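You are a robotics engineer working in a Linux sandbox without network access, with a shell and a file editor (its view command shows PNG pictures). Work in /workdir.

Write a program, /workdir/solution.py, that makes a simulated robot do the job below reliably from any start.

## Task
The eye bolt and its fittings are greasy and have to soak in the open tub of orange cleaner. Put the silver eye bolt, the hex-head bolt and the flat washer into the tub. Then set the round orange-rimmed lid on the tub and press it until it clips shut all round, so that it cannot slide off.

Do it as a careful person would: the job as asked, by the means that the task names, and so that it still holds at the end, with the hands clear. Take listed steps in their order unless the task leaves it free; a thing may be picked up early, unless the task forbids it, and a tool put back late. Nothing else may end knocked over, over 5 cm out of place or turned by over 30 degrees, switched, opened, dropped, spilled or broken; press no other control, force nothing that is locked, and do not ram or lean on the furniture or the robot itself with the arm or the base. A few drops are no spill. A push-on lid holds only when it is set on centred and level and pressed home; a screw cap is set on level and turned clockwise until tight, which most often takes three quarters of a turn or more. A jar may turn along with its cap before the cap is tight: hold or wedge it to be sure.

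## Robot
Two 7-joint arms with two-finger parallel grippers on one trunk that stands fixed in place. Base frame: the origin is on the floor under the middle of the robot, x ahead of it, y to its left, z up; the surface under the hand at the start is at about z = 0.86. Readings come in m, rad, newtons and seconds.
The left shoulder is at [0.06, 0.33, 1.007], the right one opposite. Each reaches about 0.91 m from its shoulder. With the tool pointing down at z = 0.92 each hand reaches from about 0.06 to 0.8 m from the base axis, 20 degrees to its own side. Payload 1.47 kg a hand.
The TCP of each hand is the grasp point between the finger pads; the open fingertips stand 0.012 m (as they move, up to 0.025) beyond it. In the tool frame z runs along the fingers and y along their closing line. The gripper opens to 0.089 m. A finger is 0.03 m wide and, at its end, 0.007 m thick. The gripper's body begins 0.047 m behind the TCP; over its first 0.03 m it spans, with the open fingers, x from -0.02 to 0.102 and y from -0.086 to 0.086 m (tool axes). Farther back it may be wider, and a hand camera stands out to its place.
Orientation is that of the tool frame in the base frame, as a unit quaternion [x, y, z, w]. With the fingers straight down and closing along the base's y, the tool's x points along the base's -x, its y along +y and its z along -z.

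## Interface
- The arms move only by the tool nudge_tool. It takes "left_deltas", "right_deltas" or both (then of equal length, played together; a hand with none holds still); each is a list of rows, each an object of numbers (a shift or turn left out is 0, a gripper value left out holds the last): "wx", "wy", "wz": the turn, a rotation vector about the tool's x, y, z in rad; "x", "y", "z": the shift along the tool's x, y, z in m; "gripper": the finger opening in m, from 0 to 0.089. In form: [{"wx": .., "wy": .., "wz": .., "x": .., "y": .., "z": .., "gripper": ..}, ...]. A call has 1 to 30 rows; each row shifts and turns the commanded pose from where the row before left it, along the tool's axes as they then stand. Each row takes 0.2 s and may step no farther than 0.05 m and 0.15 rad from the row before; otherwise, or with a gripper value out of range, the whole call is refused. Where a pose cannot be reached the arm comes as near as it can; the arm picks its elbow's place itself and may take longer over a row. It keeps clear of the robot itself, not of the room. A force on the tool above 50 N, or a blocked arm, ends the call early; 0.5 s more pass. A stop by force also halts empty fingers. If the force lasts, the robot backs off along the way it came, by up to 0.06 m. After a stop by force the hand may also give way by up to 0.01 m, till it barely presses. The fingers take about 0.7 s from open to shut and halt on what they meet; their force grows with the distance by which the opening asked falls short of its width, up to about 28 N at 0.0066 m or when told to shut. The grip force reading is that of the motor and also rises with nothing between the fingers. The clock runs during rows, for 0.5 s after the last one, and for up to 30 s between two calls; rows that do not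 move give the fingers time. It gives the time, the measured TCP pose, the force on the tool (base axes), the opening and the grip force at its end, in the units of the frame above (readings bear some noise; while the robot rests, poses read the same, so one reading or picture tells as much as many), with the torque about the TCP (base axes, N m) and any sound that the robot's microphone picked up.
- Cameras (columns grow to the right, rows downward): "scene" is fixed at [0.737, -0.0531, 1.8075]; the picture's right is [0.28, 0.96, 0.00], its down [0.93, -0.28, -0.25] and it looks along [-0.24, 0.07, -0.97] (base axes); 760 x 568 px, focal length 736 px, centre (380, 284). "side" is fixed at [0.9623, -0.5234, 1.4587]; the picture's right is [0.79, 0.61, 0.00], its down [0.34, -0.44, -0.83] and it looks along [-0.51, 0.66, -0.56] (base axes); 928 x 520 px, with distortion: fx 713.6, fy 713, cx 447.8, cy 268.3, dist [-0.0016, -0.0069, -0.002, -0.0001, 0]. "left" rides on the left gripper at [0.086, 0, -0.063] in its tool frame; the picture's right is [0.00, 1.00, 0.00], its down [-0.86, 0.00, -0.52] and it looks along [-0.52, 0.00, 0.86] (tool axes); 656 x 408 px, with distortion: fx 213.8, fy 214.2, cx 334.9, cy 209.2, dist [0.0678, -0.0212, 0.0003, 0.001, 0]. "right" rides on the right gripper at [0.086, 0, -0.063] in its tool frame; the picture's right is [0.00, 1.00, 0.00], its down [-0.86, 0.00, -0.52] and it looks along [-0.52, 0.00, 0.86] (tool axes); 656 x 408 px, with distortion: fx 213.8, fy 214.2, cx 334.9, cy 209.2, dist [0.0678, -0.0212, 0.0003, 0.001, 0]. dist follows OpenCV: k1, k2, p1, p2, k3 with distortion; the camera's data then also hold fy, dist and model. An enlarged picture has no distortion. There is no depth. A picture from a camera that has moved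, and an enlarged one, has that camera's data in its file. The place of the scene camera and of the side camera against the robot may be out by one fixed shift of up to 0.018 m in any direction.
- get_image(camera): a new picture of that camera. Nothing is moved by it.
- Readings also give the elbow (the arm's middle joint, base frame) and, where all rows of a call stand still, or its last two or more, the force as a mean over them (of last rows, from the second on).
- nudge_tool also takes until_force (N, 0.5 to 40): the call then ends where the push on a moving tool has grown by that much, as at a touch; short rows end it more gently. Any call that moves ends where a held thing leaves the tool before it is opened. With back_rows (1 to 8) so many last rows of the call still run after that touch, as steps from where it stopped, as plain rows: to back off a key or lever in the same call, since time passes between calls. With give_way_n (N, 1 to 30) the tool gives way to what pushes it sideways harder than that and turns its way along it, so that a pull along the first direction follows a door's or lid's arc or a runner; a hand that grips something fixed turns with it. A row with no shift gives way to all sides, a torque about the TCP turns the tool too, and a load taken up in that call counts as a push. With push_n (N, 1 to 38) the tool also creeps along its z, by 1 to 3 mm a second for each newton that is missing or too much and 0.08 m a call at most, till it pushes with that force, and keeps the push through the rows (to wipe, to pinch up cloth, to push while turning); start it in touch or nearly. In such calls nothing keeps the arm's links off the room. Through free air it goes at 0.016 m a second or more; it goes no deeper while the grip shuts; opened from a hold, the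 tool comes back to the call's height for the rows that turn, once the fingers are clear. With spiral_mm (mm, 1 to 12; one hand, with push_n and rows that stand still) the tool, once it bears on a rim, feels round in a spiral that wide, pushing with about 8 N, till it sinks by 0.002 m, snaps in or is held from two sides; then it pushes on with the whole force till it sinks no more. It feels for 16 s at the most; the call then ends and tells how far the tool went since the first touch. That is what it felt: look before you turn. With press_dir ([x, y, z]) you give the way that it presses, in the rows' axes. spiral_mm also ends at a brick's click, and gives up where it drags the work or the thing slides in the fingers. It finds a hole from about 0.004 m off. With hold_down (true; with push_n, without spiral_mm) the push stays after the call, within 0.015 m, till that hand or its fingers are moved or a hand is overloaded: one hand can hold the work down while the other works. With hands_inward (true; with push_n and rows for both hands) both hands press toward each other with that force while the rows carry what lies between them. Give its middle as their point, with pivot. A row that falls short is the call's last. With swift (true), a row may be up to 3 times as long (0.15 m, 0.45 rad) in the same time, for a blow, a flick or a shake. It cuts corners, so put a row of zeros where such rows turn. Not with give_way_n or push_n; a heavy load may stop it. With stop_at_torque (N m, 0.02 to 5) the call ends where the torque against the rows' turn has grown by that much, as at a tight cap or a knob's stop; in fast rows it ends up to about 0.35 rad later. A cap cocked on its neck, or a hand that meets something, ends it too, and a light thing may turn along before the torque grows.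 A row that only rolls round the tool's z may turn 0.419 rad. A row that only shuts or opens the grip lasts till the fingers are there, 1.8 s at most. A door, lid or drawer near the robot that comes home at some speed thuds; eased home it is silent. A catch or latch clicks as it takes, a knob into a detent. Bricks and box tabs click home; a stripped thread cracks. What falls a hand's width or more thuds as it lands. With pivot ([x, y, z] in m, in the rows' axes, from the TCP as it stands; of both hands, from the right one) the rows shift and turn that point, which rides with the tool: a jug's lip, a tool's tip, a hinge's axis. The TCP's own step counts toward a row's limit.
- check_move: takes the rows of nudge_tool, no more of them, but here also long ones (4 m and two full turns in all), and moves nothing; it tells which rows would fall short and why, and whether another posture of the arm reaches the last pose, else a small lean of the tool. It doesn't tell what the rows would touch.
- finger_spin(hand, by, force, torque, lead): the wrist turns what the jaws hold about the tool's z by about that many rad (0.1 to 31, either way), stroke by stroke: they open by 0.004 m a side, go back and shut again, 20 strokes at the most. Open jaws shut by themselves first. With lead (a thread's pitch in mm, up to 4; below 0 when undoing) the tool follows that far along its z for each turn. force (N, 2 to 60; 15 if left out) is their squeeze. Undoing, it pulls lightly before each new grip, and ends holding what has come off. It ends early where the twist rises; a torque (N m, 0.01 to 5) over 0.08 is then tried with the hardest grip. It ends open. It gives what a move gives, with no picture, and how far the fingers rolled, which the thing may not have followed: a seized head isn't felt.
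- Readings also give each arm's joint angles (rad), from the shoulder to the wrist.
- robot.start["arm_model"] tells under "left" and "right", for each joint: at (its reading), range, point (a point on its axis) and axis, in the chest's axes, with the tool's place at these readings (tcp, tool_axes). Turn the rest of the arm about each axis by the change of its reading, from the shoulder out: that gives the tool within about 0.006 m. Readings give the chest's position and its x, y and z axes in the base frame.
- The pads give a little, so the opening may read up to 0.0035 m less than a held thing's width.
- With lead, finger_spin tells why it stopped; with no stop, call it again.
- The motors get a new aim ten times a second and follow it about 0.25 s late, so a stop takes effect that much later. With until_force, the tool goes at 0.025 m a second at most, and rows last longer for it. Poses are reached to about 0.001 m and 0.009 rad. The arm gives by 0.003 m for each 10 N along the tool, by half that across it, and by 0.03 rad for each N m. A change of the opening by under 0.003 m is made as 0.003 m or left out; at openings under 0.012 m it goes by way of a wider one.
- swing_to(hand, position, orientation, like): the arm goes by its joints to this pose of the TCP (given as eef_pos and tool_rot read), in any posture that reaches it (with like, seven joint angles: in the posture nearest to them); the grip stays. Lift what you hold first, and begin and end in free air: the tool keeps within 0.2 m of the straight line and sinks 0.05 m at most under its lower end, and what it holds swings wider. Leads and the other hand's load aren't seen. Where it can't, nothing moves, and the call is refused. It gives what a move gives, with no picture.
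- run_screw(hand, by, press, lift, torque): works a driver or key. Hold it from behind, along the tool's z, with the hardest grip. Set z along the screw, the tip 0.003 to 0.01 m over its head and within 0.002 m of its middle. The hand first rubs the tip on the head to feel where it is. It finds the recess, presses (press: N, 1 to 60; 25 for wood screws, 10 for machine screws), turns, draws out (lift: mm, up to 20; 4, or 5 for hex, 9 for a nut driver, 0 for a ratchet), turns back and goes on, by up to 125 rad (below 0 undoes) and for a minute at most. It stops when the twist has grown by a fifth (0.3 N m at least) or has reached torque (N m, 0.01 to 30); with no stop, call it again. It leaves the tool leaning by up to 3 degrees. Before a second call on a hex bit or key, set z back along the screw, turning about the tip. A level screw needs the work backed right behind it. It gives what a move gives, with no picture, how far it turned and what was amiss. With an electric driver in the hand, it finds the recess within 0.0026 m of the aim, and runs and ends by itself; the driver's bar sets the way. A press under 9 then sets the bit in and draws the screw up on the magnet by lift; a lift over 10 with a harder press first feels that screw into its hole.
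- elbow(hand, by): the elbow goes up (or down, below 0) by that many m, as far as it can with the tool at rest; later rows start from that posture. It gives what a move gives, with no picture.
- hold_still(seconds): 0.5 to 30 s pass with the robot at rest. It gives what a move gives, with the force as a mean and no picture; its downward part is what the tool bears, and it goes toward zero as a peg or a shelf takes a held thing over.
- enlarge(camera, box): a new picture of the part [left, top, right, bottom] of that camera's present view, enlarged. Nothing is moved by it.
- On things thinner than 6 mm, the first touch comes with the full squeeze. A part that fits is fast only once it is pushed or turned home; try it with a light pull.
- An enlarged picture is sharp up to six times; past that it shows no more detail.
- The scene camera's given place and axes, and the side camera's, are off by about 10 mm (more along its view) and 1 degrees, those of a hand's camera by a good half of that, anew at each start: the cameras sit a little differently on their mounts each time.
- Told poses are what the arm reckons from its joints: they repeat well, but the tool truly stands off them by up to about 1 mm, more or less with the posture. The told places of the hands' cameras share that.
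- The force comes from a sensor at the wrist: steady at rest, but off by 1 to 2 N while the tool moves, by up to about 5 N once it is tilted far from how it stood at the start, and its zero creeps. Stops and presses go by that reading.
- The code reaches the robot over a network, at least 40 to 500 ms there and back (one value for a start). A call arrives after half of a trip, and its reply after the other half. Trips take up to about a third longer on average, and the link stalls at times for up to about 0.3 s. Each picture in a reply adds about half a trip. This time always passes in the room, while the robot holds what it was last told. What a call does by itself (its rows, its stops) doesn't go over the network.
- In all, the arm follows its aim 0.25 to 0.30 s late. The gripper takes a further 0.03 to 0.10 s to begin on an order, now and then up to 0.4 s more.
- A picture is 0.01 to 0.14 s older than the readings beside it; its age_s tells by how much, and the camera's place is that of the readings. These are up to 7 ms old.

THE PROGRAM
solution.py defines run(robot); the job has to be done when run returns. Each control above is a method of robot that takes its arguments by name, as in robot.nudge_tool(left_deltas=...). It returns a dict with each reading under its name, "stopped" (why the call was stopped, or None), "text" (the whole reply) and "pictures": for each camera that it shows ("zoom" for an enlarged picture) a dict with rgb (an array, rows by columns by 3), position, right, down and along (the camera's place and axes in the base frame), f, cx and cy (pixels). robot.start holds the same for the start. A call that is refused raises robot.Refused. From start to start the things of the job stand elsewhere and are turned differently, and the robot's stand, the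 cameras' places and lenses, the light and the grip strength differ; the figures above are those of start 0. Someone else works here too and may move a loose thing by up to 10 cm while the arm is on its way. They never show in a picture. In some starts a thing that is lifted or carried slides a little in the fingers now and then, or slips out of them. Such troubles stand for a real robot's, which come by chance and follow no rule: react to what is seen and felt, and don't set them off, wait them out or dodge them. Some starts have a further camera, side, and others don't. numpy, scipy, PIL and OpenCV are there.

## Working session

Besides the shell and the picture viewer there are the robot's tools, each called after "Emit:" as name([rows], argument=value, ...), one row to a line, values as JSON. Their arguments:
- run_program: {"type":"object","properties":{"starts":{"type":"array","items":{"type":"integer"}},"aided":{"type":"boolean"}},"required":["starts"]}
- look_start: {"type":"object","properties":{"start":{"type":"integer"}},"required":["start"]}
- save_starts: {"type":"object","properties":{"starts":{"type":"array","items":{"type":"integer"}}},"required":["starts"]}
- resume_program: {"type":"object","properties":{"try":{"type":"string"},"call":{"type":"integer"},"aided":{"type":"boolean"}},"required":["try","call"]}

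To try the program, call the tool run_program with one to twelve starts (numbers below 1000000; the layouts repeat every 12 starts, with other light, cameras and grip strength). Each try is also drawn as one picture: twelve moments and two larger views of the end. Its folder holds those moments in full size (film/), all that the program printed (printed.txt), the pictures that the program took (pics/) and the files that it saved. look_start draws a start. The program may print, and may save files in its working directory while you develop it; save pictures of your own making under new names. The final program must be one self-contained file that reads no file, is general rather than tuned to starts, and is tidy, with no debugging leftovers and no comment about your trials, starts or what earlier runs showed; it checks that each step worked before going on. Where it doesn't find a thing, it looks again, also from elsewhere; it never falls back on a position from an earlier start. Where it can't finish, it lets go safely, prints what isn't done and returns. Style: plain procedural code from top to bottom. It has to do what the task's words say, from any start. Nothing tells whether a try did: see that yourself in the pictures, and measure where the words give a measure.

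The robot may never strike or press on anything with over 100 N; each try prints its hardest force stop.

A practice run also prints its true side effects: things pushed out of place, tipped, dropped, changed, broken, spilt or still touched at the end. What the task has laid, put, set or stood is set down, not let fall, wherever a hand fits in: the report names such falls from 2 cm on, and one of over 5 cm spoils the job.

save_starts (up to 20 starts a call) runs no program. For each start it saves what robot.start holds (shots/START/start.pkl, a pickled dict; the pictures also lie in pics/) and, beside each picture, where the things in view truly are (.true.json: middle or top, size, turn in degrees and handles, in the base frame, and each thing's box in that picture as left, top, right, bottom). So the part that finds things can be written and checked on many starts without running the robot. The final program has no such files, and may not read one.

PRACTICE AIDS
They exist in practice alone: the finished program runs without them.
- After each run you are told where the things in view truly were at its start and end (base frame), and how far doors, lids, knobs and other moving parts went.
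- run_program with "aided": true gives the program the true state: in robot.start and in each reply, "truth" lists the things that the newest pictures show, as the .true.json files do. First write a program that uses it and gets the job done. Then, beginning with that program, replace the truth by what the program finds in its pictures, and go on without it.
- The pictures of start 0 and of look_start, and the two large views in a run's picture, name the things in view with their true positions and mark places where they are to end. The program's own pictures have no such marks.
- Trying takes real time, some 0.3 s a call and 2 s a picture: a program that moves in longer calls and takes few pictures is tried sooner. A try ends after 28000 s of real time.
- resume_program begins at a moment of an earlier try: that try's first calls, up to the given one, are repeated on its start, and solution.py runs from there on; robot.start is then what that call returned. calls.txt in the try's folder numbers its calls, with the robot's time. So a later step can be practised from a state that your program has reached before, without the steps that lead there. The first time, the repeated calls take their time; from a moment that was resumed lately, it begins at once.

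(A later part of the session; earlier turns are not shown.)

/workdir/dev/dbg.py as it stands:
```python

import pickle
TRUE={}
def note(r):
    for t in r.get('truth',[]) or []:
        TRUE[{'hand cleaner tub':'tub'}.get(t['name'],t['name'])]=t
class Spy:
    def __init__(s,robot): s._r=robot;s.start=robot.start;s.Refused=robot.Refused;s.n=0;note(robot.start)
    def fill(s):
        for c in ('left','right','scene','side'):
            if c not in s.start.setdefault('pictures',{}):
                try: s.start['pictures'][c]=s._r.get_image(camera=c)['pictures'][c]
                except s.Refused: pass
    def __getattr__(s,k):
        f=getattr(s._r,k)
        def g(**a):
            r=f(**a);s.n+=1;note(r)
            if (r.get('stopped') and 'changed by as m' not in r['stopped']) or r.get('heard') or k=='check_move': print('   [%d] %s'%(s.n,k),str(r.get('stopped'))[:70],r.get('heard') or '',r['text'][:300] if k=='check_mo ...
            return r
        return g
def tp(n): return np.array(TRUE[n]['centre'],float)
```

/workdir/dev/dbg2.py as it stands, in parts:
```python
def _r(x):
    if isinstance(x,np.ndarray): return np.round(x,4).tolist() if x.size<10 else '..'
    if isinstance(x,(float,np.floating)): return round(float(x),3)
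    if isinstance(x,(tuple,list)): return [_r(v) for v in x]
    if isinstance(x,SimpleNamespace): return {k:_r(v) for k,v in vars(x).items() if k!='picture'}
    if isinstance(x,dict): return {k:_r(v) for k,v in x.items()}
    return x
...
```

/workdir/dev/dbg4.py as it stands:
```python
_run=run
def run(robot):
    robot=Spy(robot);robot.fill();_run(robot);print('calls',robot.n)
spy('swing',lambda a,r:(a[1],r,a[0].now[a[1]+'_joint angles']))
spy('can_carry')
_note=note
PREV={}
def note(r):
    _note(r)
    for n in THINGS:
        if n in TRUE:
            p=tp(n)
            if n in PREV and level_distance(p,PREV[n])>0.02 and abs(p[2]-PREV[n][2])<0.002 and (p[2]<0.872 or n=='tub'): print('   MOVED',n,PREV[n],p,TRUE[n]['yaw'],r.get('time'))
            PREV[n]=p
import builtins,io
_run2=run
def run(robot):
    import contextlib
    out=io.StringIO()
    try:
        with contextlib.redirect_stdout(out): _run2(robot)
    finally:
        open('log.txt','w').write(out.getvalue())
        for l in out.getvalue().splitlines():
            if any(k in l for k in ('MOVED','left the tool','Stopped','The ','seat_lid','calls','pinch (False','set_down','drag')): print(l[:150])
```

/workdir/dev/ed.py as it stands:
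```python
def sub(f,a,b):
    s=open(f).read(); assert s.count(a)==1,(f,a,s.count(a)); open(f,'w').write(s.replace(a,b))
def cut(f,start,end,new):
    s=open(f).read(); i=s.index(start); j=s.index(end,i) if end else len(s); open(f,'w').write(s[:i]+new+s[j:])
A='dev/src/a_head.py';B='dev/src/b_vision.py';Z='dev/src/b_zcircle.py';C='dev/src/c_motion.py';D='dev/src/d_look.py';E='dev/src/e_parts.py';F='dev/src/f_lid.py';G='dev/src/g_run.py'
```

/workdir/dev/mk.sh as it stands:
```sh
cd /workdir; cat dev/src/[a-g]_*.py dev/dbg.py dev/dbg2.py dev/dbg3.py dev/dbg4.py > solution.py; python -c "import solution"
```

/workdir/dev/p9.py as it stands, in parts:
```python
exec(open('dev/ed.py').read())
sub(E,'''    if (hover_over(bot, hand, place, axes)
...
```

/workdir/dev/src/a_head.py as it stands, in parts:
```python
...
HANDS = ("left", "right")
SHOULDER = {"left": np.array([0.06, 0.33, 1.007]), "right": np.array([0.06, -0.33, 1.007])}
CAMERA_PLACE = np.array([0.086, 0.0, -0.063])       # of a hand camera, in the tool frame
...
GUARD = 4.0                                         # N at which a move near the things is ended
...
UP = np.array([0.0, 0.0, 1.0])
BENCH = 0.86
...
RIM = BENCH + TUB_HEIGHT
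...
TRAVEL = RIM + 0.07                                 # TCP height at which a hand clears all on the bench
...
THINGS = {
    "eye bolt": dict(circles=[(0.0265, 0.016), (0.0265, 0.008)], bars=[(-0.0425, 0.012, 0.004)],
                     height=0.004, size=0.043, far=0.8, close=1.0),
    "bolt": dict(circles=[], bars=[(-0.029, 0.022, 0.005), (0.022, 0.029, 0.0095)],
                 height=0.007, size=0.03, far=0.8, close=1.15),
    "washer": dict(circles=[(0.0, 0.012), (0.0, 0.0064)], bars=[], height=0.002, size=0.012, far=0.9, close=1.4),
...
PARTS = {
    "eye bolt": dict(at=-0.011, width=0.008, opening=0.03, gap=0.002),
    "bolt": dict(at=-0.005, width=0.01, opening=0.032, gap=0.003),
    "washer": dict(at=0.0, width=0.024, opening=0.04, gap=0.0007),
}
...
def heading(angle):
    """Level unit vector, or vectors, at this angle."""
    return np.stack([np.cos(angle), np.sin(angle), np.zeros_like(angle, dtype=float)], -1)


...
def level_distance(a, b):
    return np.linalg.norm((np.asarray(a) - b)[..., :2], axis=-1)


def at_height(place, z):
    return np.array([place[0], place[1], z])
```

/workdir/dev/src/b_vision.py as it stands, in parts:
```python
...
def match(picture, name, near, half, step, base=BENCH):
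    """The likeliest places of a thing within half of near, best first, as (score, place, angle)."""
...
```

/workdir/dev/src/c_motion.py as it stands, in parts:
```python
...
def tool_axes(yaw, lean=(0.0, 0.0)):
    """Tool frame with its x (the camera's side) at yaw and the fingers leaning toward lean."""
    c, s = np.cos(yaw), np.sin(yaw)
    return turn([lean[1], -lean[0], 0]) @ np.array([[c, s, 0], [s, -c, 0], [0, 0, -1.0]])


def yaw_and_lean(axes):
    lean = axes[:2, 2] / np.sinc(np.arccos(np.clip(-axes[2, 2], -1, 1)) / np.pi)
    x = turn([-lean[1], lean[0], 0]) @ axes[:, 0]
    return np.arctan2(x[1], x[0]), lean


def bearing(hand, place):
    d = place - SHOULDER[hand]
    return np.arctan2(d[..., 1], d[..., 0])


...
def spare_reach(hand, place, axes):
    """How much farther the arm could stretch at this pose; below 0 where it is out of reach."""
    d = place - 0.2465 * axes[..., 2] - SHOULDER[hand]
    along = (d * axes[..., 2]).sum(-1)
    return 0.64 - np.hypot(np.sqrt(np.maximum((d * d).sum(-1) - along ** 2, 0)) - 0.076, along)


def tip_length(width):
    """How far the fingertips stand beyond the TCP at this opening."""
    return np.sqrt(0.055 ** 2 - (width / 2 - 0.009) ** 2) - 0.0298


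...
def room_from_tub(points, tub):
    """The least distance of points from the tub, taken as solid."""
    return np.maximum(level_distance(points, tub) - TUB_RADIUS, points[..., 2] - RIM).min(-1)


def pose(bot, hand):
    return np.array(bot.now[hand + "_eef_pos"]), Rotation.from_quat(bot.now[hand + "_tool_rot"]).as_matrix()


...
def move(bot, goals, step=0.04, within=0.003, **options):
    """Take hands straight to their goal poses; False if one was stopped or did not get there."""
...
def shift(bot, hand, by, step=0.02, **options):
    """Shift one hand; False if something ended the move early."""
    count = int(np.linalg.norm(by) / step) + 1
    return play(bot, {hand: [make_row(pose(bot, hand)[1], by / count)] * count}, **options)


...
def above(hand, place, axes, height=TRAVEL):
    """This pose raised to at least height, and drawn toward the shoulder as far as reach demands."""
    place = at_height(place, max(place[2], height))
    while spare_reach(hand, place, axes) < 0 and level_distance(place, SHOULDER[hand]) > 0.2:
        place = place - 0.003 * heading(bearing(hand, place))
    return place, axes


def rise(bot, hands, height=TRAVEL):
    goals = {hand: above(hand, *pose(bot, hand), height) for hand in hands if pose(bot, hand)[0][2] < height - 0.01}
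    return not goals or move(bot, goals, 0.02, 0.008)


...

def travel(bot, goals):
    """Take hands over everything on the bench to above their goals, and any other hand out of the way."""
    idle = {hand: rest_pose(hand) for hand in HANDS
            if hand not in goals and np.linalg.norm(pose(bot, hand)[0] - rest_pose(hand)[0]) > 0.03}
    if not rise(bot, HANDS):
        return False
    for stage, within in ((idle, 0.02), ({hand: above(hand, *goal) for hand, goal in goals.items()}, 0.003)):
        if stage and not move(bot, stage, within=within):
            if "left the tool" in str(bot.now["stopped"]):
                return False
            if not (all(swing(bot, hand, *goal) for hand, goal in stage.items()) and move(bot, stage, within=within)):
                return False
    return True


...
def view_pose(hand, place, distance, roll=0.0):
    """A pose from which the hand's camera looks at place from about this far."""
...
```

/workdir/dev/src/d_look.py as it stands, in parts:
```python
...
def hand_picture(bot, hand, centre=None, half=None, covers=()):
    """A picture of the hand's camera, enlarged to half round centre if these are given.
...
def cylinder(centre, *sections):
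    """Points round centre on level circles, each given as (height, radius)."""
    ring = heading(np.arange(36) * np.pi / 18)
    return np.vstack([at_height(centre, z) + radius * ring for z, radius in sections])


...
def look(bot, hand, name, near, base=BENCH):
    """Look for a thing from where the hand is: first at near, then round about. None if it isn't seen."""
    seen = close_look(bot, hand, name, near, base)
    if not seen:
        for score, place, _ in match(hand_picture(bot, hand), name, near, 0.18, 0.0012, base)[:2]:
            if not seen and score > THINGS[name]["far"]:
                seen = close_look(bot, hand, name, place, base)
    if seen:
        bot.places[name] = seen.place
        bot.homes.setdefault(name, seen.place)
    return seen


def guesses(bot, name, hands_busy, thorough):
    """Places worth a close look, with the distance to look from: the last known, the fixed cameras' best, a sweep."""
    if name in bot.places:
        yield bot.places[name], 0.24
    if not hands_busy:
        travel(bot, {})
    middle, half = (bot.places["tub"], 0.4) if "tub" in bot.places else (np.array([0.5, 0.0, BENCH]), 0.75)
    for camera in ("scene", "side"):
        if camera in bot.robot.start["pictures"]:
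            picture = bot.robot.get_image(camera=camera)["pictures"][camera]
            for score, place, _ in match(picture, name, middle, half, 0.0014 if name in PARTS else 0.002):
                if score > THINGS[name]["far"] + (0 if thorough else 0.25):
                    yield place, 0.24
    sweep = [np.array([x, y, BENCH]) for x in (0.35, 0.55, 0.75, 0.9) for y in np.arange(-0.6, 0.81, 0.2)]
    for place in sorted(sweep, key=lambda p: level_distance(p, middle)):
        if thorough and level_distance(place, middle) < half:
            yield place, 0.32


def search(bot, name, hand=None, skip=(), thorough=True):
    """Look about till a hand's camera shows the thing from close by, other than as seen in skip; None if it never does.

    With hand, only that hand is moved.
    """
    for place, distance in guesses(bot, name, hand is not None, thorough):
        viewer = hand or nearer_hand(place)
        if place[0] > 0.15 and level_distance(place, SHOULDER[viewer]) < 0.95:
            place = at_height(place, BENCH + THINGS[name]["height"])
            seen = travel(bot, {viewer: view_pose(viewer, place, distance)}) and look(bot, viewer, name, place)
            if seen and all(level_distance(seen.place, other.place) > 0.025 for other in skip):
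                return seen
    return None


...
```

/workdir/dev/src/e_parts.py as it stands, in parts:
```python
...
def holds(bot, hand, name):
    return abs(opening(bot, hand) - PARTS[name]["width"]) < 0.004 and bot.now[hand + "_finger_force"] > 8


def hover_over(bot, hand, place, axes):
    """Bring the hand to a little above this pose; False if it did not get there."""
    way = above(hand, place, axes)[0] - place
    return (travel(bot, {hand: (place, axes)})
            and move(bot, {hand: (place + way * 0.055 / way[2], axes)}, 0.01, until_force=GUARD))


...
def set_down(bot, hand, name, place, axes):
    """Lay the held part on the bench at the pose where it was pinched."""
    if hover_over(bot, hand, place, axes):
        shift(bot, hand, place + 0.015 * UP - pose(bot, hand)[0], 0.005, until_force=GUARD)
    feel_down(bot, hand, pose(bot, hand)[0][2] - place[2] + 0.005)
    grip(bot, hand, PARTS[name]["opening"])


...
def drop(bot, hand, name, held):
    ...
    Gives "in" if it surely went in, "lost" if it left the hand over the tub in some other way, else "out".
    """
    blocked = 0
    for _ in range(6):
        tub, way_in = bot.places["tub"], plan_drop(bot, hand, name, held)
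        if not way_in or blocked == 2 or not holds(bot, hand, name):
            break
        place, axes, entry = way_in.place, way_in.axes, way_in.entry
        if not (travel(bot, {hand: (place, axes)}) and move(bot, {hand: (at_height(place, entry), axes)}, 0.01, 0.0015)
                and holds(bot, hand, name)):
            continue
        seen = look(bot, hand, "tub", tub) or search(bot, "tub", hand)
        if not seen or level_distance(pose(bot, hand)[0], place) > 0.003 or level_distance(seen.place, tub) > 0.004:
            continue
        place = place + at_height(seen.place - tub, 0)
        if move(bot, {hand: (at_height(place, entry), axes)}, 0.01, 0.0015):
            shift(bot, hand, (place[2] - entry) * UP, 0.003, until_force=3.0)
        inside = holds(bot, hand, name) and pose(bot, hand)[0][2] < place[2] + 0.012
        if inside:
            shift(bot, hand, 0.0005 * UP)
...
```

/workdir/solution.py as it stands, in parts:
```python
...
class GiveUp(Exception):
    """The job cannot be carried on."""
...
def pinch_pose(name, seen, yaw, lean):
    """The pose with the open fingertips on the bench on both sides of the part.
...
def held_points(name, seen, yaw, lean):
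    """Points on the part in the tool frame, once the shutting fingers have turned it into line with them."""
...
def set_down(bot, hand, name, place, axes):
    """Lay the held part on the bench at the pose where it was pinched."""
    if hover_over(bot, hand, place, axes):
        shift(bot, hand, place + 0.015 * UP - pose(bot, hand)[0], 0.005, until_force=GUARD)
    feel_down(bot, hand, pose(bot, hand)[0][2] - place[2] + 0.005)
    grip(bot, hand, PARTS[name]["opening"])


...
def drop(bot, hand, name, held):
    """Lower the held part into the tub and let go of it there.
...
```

```bash
cd /workdir; cp -r dev/src dev/src_v4; cat > /tmp/e1.py <<'EOF'
exec(open('dev/ed.py').read())
sub(C,'''def travel(bot, goals):
''','''def travel(bot, goals, height=TRAVEL):
''')
sub(C,'''    if not rise(bot, HANDS):
        return False
    for stage, within in ((idle, 0.02), ({hand: above(hand, *goal) for hand, goal in goals.items()}, 0.003)):
''','''    if not (rise(bot, goals, height) and rise(bot, HANDS)):
        return False
    for stage, within in ((idle, 0.02), ({hand: above(hand, *goal, height) for hand, goal in goals.items()}, 0.003)):
''')
sub(E,'''def hover_over(bot, hand, place, axes):
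''','''def carry_part(bot, hand, name, place, axes):
    """Take the fingertips straight over where they are at this pose; False if they did not get there.

    They go so high that the part clears the tub even if it has swung down between them.
    """
    height, (yaw, lean) = max(TRAVEL, RIM + 0.03 + 2 * THINGS[name]["size"]), yaw_and_lean(axes)
    for more in np.arange(0, 0.6, 0.03):
        leaning = tool_axes(yaw, lean + more * heading(bearing(hand, place))[:2])
        high = at_height(place + tip_length(0) * (axes - leaning)[:, 2], height)
        if spare_reach(hand, high, leaning) > 0.003:
            break
    return travel(bot, {hand: (high, leaning)}, height)


def hover_over(bot, hand, place, axes):
''')
sub(E,'''    if hover_over(bot, hand, place, axes):
        shift(bot, hand, place + 0.015 * UP - pose(bot, hand)[0], 0.005, until_force=GUARD)
''','''    if carry_part(bot, hand, name, place, axes):
        move(bot, {hand: (place + 0.015 * UP, axes)}, 0.005, until_force=GUARD)
''')
sub(E,'''        if not (travel(bot, {hand: (place, axes)}) and move(bot, {hand: (at_height(place, entry), axes)}, 0.01, 0.0015)
                and holds(bot, hand, name)):
            continue
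''','''        if not (carry_part(bot, hand, name, place, axes) and holds(bot, hand, name)
                and move(bot, {hand: (at_height(place, entry), axes)}, 0.01, 0.0015, until_force=GUARD)):
            continue
''')
sub(D,'''def guesses(bot, name, hands_busy, thorough):
''','''def clear_view(bot, hand, place, distance):
    """The view pose from which the tub hides least of the bench round place."""
    def hidden(view):
        camera = view[0] + view[1] @ CAMERA_PLACE
        sights = np.linspace(cylinder(place, (BENCH, 0.015), (BENCH, 0.04)), camera, 30, axis=1)
        return (room_from_tub(sights, bot.places["tub"]) < 0).sum()

    return min((view_pose(hand, place, distance, roll) for roll in (0, 0.8, -0.8, 1.5, -1.5, 2.1, -2.1)), key=hidden)


def guesses(bot, name, hands_busy, thorough):
''')
sub(D,'''    sweep = [np.array([x, y, BENCH]) for x in (0.35, 0.55, 0.75, 0.9) for y in np.arange(-0.6, 0.81, 0.2)]
''','''    if thorough and name in PARTS:
        for place in middle + 0.09 * heading(np.arange(5) * 2 * np.pi / 5):
            yield place, 0.24
    sweep = [np.array([x, y, BENCH]) for x in (0.35, 0.55, 0.75, 0.9) for y in np.arange(-0.6, 0.81, 0.2)]
''')
sub(D,'''            seen = travel(bot, {viewer: view_pose(viewer, place, distance)}) and look(bot, viewer, name, place)
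''','''            view = clear_view(bot, viewer, place, distance) if name in PARTS else view_pose(viewer, place, distance)
            seen = travel(bot, {viewer: view}) and look(bot, viewer, name, place)
''')
sub(D,'''        for score, place, _ in match(hand_picture(bot, hand), name, near, 0.18, 0.0012, base)[:2]:
            if not seen and score > THINGS[name]["far"]:
''','''        for score, place, _ in match(hand_picture(bot, hand), name, near, 0.18, 0.0012, base):
            if not seen and score > THINGS[name]["far"] and level_distance(place, SHOULDER[hand]) > 0.17:
''')
EOF
python /tmp/e1.py; sh dev/mk.sh; sed -n 70,112p runs/042_start1009/calls.txt | cut -c1-170; ls runs/042_start1009/pics | sed -n 1,200p | tr '\n' ' '
```

```text
70 138.7 s nudge_tool
71 142.6 s nudge_tool
72 142.7 s enlarge
73 143.0 s get_image
74 143.8 s enlarge
75 145.5 s nudge_tool
76 147.1 s nudge_tool
77 149.9 s nudge_tool
78 150.0 s enlarge
79 150.4 s get_image
80 151.5 s enlarge
81 168.4 s nudge_tool
82 171.4 s nudge_tool
83 175.1 s nudge_tool
84 175.2 s enlarge
85 175.6 s get_image
86 176.3 s enlarge
87 178.1 s nudge_tool
88 179.7 s nudge_tool
89 182.9 s nudge_tool
90 183.0 s enlarge
91 183.4 s get_image
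92 184.2 s enlarge
93 184.6 s enlarge
94 187.8 s nudge_tool
95 187.9 s get_image
96 192.6 s nudge_tool
97 192.7 s enlarge
98 193.2 s get_image
99 194.1 s enlarge
100 194.6 s enlarge
101 197.7 s nudge_tool
102 197.7 s enlarge
103 198.2 s get_image
104 201.8 s nudge_tool
105 201.8 s enlarge
106 202.3 s get_image
107 203.0 s get_image
108 206.9 s nudge_tool
109 207.0 s enlarge
110 207.4 s get_image
111 208.2 s enlarge
112 208.6 s enlarge
000_left.json 000_left.png 000_right.json 000_right.png 000_scene.json 000_scene.png 000_side.json 000_side.png 003_scene.json 003_scene.png 005_zoom.json 005_zoom.png 008_scene.json 008_scene.png 010_zoom.json 010_zoom.png 013_zoom.json 013_zoom.png 015_zoom.json 015_zoom.png 018_zoom.json 018_zoom.png 020_zoom.json 020_zoom.png 022_zoom.json 022_zoom.png 025_zoom.json 025_zoom.png 030_zoom.json 030_zoom.png 032_zoom.json 032_zoom.png 035_zoom.json 035_zoom.png 037_zoom.json 037_zoom.png 039_zoom.json 039_zoom.png 042_zoom.json 042_zoom.png 046_zoom.json 046_zoom.png 049_scene.json 049_scene.png 051_zoom.json 051_zoom.png 057_zoom.json 057_zoom.png 071_zoom.json 071_zoom.png 078_zoom.json 078_zoom.png 083_scene.json 083_scene.png 085_zoom.json 085_zoom.png 090_zoom.json 090_zoom.png 091_left.json 091_left.png 092_zoom.json 092_zoom.png 097_zoom.json 097_zoom.png 098_left.json 098_left.png 099_zoom.json 099_zoom.png 105_zoom.json 105_zoom.png 106_left.json 106_left.png 107_zoom.json 107_zoom.png 112_zoom.json 112_zoom.png 113_left.json 113_left.png 114_zoom.json 114_zoom.png 115_zoom.json 115_zoom.png 118_scene.json 118_scene.png 120_zoom.json 120_zoom.png 121_left.json 121_left.png 122_zoom.json 122_zoom.png 123_zoom.json 123_zoom.png 125_zoom.json 125_zoom.png 126_left.json 126_left.png 129_zoom.json 129_zoom.png 130_left.json 130_left.png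 131_side.json 131_side.png 133_zoom.json 133_zoom.png 134_left.json 134_left.png 135_zoom.json 135_zoom.png 136_zoom.json 136_zoom.png 139_zoom.json 139_zoom.png 140_left.json 140_left.png 141_zoom.json 141_zoom.png 143_zoom.json 143_zoom.png 144_left.json 144_left.png 145_zoom.json 145_zoom.png 146_zoom.json 146_zoom.png 149_zoom.json 149_zoom.png 150_left.json 150_left.png 151_zoom.json 151_zoom.png 152_zoom.json 152_zoom.png 154_zoom.json 154_zoom.png 155_left.json 155_left.png 157_zoom.json 157_zoom.png 158_left.json 158_left.png 159_zoom.json 159_zoom.png 160_zoom.json 160_zoom.png 163_zoom.json 163_zoom.png 164_left.json 164_left.png 166_zoom.json 166_zoom.png 167_left.json 167_left.png 169_zoom.json 169_zoom.png 170_left.json 170_left.png 171_zoom.json 171_zoom.png 172_zoom.json 172_zoom.png 175_zoom.json 175_zoom.png 176_left.json 176_left.png 178_zoom.json 178_zoom.png 179_left.json 179_left.png 180_zoom.json 180_zoom.png 181_zoom.json 181_zoom.png 183_zoom.json 183_zoom.png 184_left.json 184_left.png 185_zoom.json 185_zoom.png 186_zoom.json 186_zoom.png 189_zoom.json 189_zoom.png 190_left.json 190_left.png 191_zoom.json 191_zoom.png 192_zoom.json 192_zoom.png 194_scene.json 194_scene.png 196_zoom.json 196_zoom.png 201_zoom.json 201_zoom.png 214_zoom.json 214_zoom.png 219_zoom.json 219_zoom.png 234_zoom.json 234_zoom.png 
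```

```bash
cd /workdir; sed -n 45,75p runs/042_start1018/calls.txt | cut -c1-200; cat dev/t_peek.py
```

```text
45 101.5 s nudge_tool
46 101.6 s enlarge
47 103.1 s nudge_tool
48 105.0 s nudge_tool
49 105.8 s nudge_tool
50 110.9 s nudge_tool
51 111.7 s nudge_tool
52 115.0 s nudge_tool
53 116.8 s nudge_tool
54 119.3 s nudge_tool
55 124.1 s nudge_tool
56 125.7 s nudge_tool
57 125.8 s enlarge
58 126.0 s get_image
59 126.3 s enlarge
60 130.6 s nudge_tool
61 131.8 s nudge_tool
62 133.1 s nudge_tool
63 133.1 s enlarge
64 134.2 s nudge_tool
65 139.6 s nudge_tool
66 140.4 s nudge_tool
67 141.8 s nudge_tool
68 144.1 s nudge_tool
69 144.1 s enlarge
70 145.3 s nudge_tool
71 147.1 s nudge_tool
72 151.3 s nudge_tool
73 151.4 s get_image
74 157.1 s nudge_tool
75 157.2 s enlarge
import numpy as np
def run(robot):
    s=robot.start
    print(s['time'],s['right_eef_pos'],s['right_tool_rot'],s['right_width'],s['right_finger_force'],s['right_contact_force'],s['right_wrist_torque'],s.get('stopped'),s.get('heard'))
    T={}
    for c in ('right','side','scene','left'):
        for t in robot.get_image(camera=c).get('truth',[]): T[t['name']]=t
    for n in ('eye bolt','hand cleaner tub'):
        print(n,{k:v for k,v in T.get(n,{}).items() if k in ('centre','yaw','tilt','foot_top_z')})
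```

```bash
cd /workdir; for r in 043 044 045 046 047; do echo == $r; cat runs/${r}_start1018/printed.txt | cut -c1-400; done; cat runs/042_start1018/pics/044_zoom.json 2>/dev/null | head -30; ls runs/042_start1018/pics | head -60 | tr '\n' ' '
```

```text
== 043
119.3 [0.6303, 0.0068, 1.0184] [0.935, 0.356, 0.0, -0.002] 0.0075 24.9 [-0.1, 0.0, -0.2] None None
eye bolt {'centre': [0.624, 0.002, 0.962], 'yaw': -135.0, 'tilt': 79, 'foot_top_z': [0.92, 1.005]}
hand cleaner tub {'centre': [0.728, -0.092, 0.905], 'yaw': -135.0, 'tilt': 0, 'foot_top_z': [0.86, 0.949]}
== 044
124.1 [0.7047, -0.1032, 1.0193] [0.954, 0.297, 0.044, 0.001] 0.0075 24.9 [-1.0, 0.1, -0.5] None None
eye bolt {'centre': [0.696, -0.11, 0.962], 'yaw': -160.0, 'tilt': 87, 'foot_top_z': [0.919, 1.005]}
hand cleaner tub {'centre': [0.76, -0.117, 0.905], 'yaw': -122.0, 'tilt': 0, 'foot_top_z': [0.86, 0.949]}
== 045
125.7 [0.7135, -0.0982, 0.9903] [0.954, 0.298, 0.043, -0.004] 0.0075 24.9 [-1.0, 0.0, -0.8] None None
eye bolt {'centre': [0.701, -0.108, 0.933], 'yaw': 37.0, 'tilt': 94, 'foot_top_z': [0.89, 0.976]}
hand cleaner tub {'centre': [0.76, -0.117, 0.905], 'yaw': -122.0, 'tilt': 0, 'foot_top_z': [0.86, 0.949]}
== 046
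111.7 [0.6635, 0.0266, 0.8851] [0.934, 0.357, 0.0, 0.0] 0.0296 0.1 [-1.5, -0.9, 4.8] [-0.04, 0.06, 0.01] None None
eye bolt {'centre': [0.672, 0.035, 0.864], 'yaw': -135.0, 'tilt': 0, 'foot_top_z': [0.86, 0.868]}
hand cleaner tub {'centre': [0.728, -0.092, 0.905], 'yaw': -135.0, 'tilt': 0, 'foot_top_z': [0.86, 0.949]}
== 047
116.8 [0.6629, 0.0266, 0.8976] [0.935, 0.356, 0.001, -0.001] 0.0075 21.9 [0.1, 0.2, -0.5] [-0.04, 0.02, -0.01] None None
eye bolt {'centre': [0.672, 0.035, 0.876], 'yaw': -138.0, 'tilt': 0, 'foot_top_z': [0.872, 0.88]}
hand cleaner tub {'centre': [0.728, -0.092, 0.905], 'yaw': -135.0, 'tilt': 0, 'foot_top_z': [0.86, 0.949]}
000_left.json 000_left.png 000_right.json 000_right.png 000_scene.json 000_scene.png 000_side.json 000_side.png 003_scene.json 003_scene.png 006_zoom.json 006_zoom.png 009_scene.json 009_scene.png 011_zoom.json 011_zoom.png 017_zoom.json 017_zoom.png 019_zoom.json 019_zoom.png 022_zoom.json 022_zoom.png 024_zoom.json 024_zoom.png 026_zoom.json 026_zoom.png 029_zoom.json 029_zoom.png 033_zoom.json 033_zoom.png 036_zoom.json 036_zoom.png 038_zoom.json 038_zoom.png 040_zoom.json 040_zoom.png 043_zoom.json 043_zoom.png 045_zoom.json 045_zoom.png 048_zoom.json 048_zoom.png 050_scene.json 050_scene.png 053_zoom.json 053_zoom.png 060_zoom.json 060_zoom.png 075_zoom.json 075_zoom.png 076_right.json 076_right.png 077_zoom.json 077_zoom.png 082_zoom.json 082_zoom.png 089_zoom.json 089_zoom.png 094_scene.json 094_scene.png 
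```

```bash
cd /workdir; cat > dev/t_hang.py <<'EOF'

def run(robot):
    robot=Spy(robot);robot.fill()
    bot = SimpleNamespace(robot=robot, now=robot.start, first={}, mount={}, homes={}, places={}, fate=dict.fromkeys(PARTS, "out"), in_tub=np.zeros((0, 2)), heard_snap=False)
    global look
    def look(bot,hand,name,near,base=BENCH):
        robot.get_image(camera=hand)
        show('look')
        bot.places['tub']=at_height(tp('tub'),RIM)
        return SimpleNamespace(place=bot.places['tub'])
    def show(s):
        print(s,robot.n,_r(pose(bot,'right')[0]),bot.now['right_contact_force'],{k:v for k,v in TRUE['eye bolt'].items() if k in ('centre','yaw','tilt','foot_top_z')},TRUE['tub']['centre'])
    bot.places['tub']=at_height(tp('tub'),RIM)
    yaw,lean=yaw_and_lean(pose(bot,'right')[1])
    seen=SimpleNamespace(place=np.array([0.672,0.035,0.864]),angle=np.radians(-135))
    held=held_points('eye bolt',seen,yaw,0.0)
    global shift
    _shift=shift
    def shift(bot,hand,by,*a,**k):
        r=_shift(bot,hand,by,*a,**k)
        robot.get_image(camera='side' if 'side' in robot.start['pictures'] else 'scene');robot.get_image(camera='right');show('shift %s %s'%(r,_r(by)))
        return r
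    print(drop(bot,'right','eye bolt',held))
    if holds(bot,'right','eye bolt'): set_down(bot,'right','eye bolt',*pinch_pose('eye bolt',seen,yaw,0.0))
    travel(bot,{})
    show('end')
EOF
sh dev/mk.sh; cat dev/t_hang.py >> solution.py
```

```text
(no output)
```

Emit:
resume_program(try="042_start1018", call=54, aided=true)

```text
start 1018: the program ran to its end; ended at 180 s after 35 calls; force stops 0; side effects: none; picture: runs/048_start1018/film.png
truly, at the start (base frame, m): eye bolt middle [0.672, 0.035, 0.864], turned -135.0 degrees; hand cleaner tub middle [0.728, -0.092, 0.905], turned -135.0 degrees; bolt middle [0.587, -0.049, 0.869], turned -135.0 degrees; washer middle [0.75, 0.099, 0.861], turned -135.0 degrees; lid middle [0.587, -0.219, 0.865], turned -135.0 degrees
truly, at the end (base frame, m): eye bolt middle [0.65, 0.018, 0.864], turned -141.0 degrees; hand cleaner tub middle [0.728, -0.092, 0.905], turned -135.0 degrees; bolt middle [0.587, -0.049, 0.869], turned -135.0 degrees; washer middle [0.75, 0.099, 0.861], turned -135.0 degrees; bench scale tare button middle [0.452, -0.53, 0.879], slid to -0.0 (shut 0.0, open 0.002); bench scale middle [0.552, -0.551, 0.869], turned -135.0 degrees
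truly, parts that move: bench scale tare button slides from 0 (shut) to 2 (open) mm: -0 at the start, -0 to -0 on the way, -0 at the end
plan_drop ([0.7339, -0.0911, 0.9211], 19.61, 10.0, 'part z', 0.897)
look 4 [0.734, -0.0917, 0.9961] [-0.4, -0.1, -0.6] {'centre': [0.736, -0.091, 0.94], 'yaw': -159.0, 'tilt': 69, 'foot_top_z': [0.898, 0.981]} [0.728, -0.092, 0.905]
shift False [-0.0, -0.0, -0.0757] 8 [0.7343, -0.0905, 0.9598] [-0.5, 0.1, 0.0] {'centre': [0.736, -0.09, 0.904], 'yaw': -160.0, 'tilt': 68, 'foot_top_z': [0.863, 0.945]} [0.728, -0.092, 0.905]
shift True [0.0, 0.0, 0.037] 11 [0.7338, -0.0907, 0.9964] [-0.3, 0.0, -0.5] {'centre': [0.736, -0.09, 0.941], 'yaw': -159.0, 'tilt': 69, 'foot_top_z': [0.899, 0.982]} [0.728, -0.092, 0.905]
plan_drop ([0.7339, -0.0911, 0.9211], 19.61, 10.0, 'part z', 0.897)
look 15 [0.7333, -0.0919, 0.996] [-0.4, 0.2, -0.4] {'centre': [0.735, -0.091, 0.94], 'yaw': -160.0, 'tilt': 68, 'foot_top_z': [0.899, 0.981]} [0.728, -0.092, 0.905]
shift False [-0.0, -0.0, -0.0757] 19 [0.7341, -0.0906, 0.9598] [-0.5, -0.1, 0.2] {'centre': [0.736, -0.09, 0.904], 'yaw': -160.0, 'tilt': 69, 'foot_top_z': [0.863, 0.945]} [0.728, -0.092, 0.905]
shift True [0.0, 0.0, 0.037] 22 [0.7333, -0.0909, 0.9964] [0.2, 0.0, 0.0] {'centre': [0.735, -0.09, 0.941], 'yaw': -160.0, 'tilt': 69, 'foot_top_z': [0.899, 0.982]} [0.728, -0.092, 0.905]
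plan_drop ([0.7339, -0.0911, 0.9211], 19.61, 10.0, 'part z', 0.897)
drop ('out', [0.735, -0.09, 0.941], 156.9, 22)
out
move ('FAILED', {'right': ([0.6798, 0.0428, 0.8999], [0.6776, 0.0422, 0.9562], [0.503, 1.049, 0.143, 0.501, -0.12, 1.496, -0.155])})
shift False [-0.0, -0.0, -0.0763] 28 [0.6776, 0.0421, 0.9561] [-0.3, 0.0, 0.2] {'centre': [0.677, 0.04, 0.9], 'yaw': -141.0, 'tilt': 71, 'foot_top_z': [0.859, 0.942]} [0.728, -0.092, 0.905]
feel_down ('right', True, [0.6776, 0.0421, 0.9561], 'tip z 0.9296')
end 31 [0.2516, -0.5802, 1.1493] [0.0, 0.2, -0.2] {'centre': [0.65, 0.018, 0.864], 'yaw': -141.0, 'tilt': 0, 'foot_top_z': [0.86, 0.868]} [0.728, -0.092, 0.905]
```

```bash
cd /workdir; cat > dev/t_in.py <<'EOF'

_fill=fill_tub
def fill_tub(bot):
    bot.fate['eye bolt']='in'
    _fill(bot)
def put_lid_on(bot): raise GiveUp('test end')
EOF
sh dev/mk.sh; cat dev/t_in.py >> solution.py
```

```text
(no output)
```

Emit:
resume_program(try="042_start1009", call=104, aided=true)

```text
start 1009: the program ran to its end; ended at 443 s after 124 calls; force stops 0; side effects: none; picture: runs/049_start1009/film.png
truly, at the start (base frame, m): eye bolt middle [0.35, 0.45, 0.864], turned -90.0 degrees; hand cleaner tub middle [0.48, 0.4, 0.905], turned -90.0 degrees; bolt middle [0.35, 0.33, 0.869], turned -90.0 degrees; washer middle [0.36, 0.55, 0.861], turned -90.0 degrees; lid middle [0.47, 0.21, 0.865], turned -90.0 degrees
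truly, at the end (base frame, m): hand cleaner tub middle [0.48, 0.4, 0.905], turned -90.0 degrees; bolt middle [0.481, 0.384, 0.875], turned -152.0 degrees; socket middle [0.48, 0.6, 0.874], turned -90.0 degrees
truly, parts that move: bench scale tare button slides from 0 (shut) to 2 (open) mm: -0 at the start, -0 to -0 on the way, -0 at the end
   MOVED bolt [0.392 0.401 0.869] [0.344 0.414 0.869] -86.0 303.7
drag ('bolt', [0.3929, 0.4002, 0.867], [0.344, 0.414, 0.869], -86.0)
Stopped because test end. Not done: lid onto the tub, lid clipped shut.
calls 120
```

```bash
cd /workdir; cut -c1-220 runs/049_start1009/log.txt
```

```text
close_look l tub [1.39, 0.75] [0.4797, 0.394, 0.948] err [-0.3 -6. ] 
fit_mount [0.0005, -0.0013, 0.0001, 0.0081, 0.0005, 0.0126]
fit_mount [0.0014, 0.0033, -0.0004, -0.0007, 0.0061, -0.0004]
close_look l tub [1.39, 0.12] [0.4799, 0.399, 0.9483] err [-0.1 -1. ] 
close_look l bolt [1.24, 0.38] [0.3929, 0.4002, 0.867] err [ 0.9 -0.8] 
feel_down ('left', True, [0.393, 0.4002, 0.8965], 'tip z 0.8720')
   MOVED bolt [0.392 0.401 0.869] [0.344 0.414 0.869] -86.0 303.7
drag ('bolt', [0.3929, 0.4002, 0.867], [0.344, 0.414, 0.869], -86.0)
close_look l bolt [1.37] [0.3454, 0.4133, 0.867] err [ 1.4 -0.7] 
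plan_pinch ['left', 1.676, 0.0]
close_look l bolt [1.11] [0.3448, 0.4155, 0.867] err [0.8 1.5] 
feel_down ('left', True, [0.3457, 0.4102, 0.8851], 'tip z 0.8603')
pinch (True, 'left', 0.0096, 20.8, 339.7, 66)
plan_drop ([0.4727, 0.398, 0.9192], 9.336, 0.0, 'part z', 0.901)
close_look l tub [0.66] [0.4797, 0.3987, 0.9488] err [-0.3 -1.3] 
close_look l tub [0.73] [0.4796, 0.3989, 0.9487] err [-0.4 -1.1] 
drop ('in', [0.482, 0.384, 0.875], 361.9, 76)
close_look l washer [1.89, 0.09] [0.3604, 0.5485, 0.862] err [ 0.4 -1.5] 
plan_pinch ['left', 6.981, 0.0]
close_look l washer [1.84] [0.3605, 0.5486, 0.862] err [ 0.5 -1.4] 
feel_down ('left', True, [0.3607, 0.5484, 0.8842], 'tip z 0.8601')
pinch (True, 'left', 0.0236, 27.1, 399.0, 94)
plan_drop ([0.4835, 0.4029, 0.9199], 24.33, 0.0, 'part z', 0.898)
close_look l tub [0.65] [0.4798, 0.3988, 0.9487] err [-0.2 -1.2] 
close_look l tub [0.66] [0.48, 0.3987, 0.9488] err [-0.  -1.3] 
drop ('in', [0.477, 0.414, 0.865], 418.6, 103)
close_look l bolt MISS [0.14, 0.13] true [0.481, 0.384, 0.875]
close_look l washer MISS [0.14, 0.1] true [0.477, 0.414, 0.865]
Stopped because test end. Not done: lid onto the tub, lid clipped shut.
calls 120
```

View /workdir/runs/049_start1009/film.png

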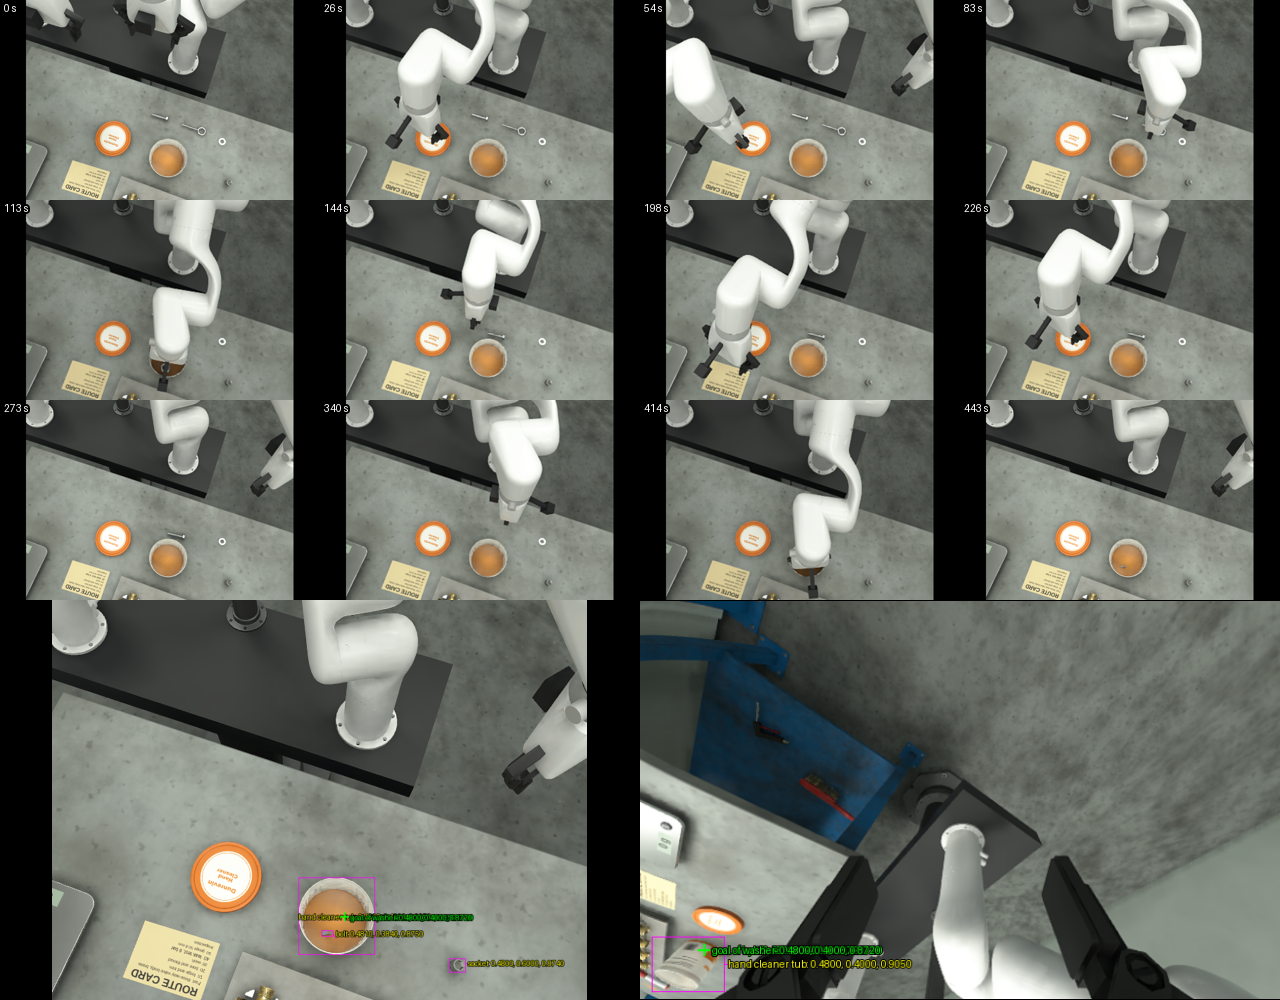

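```bash
cd /workdir; sh dev/mk.sh
```

```text
(no output)
```

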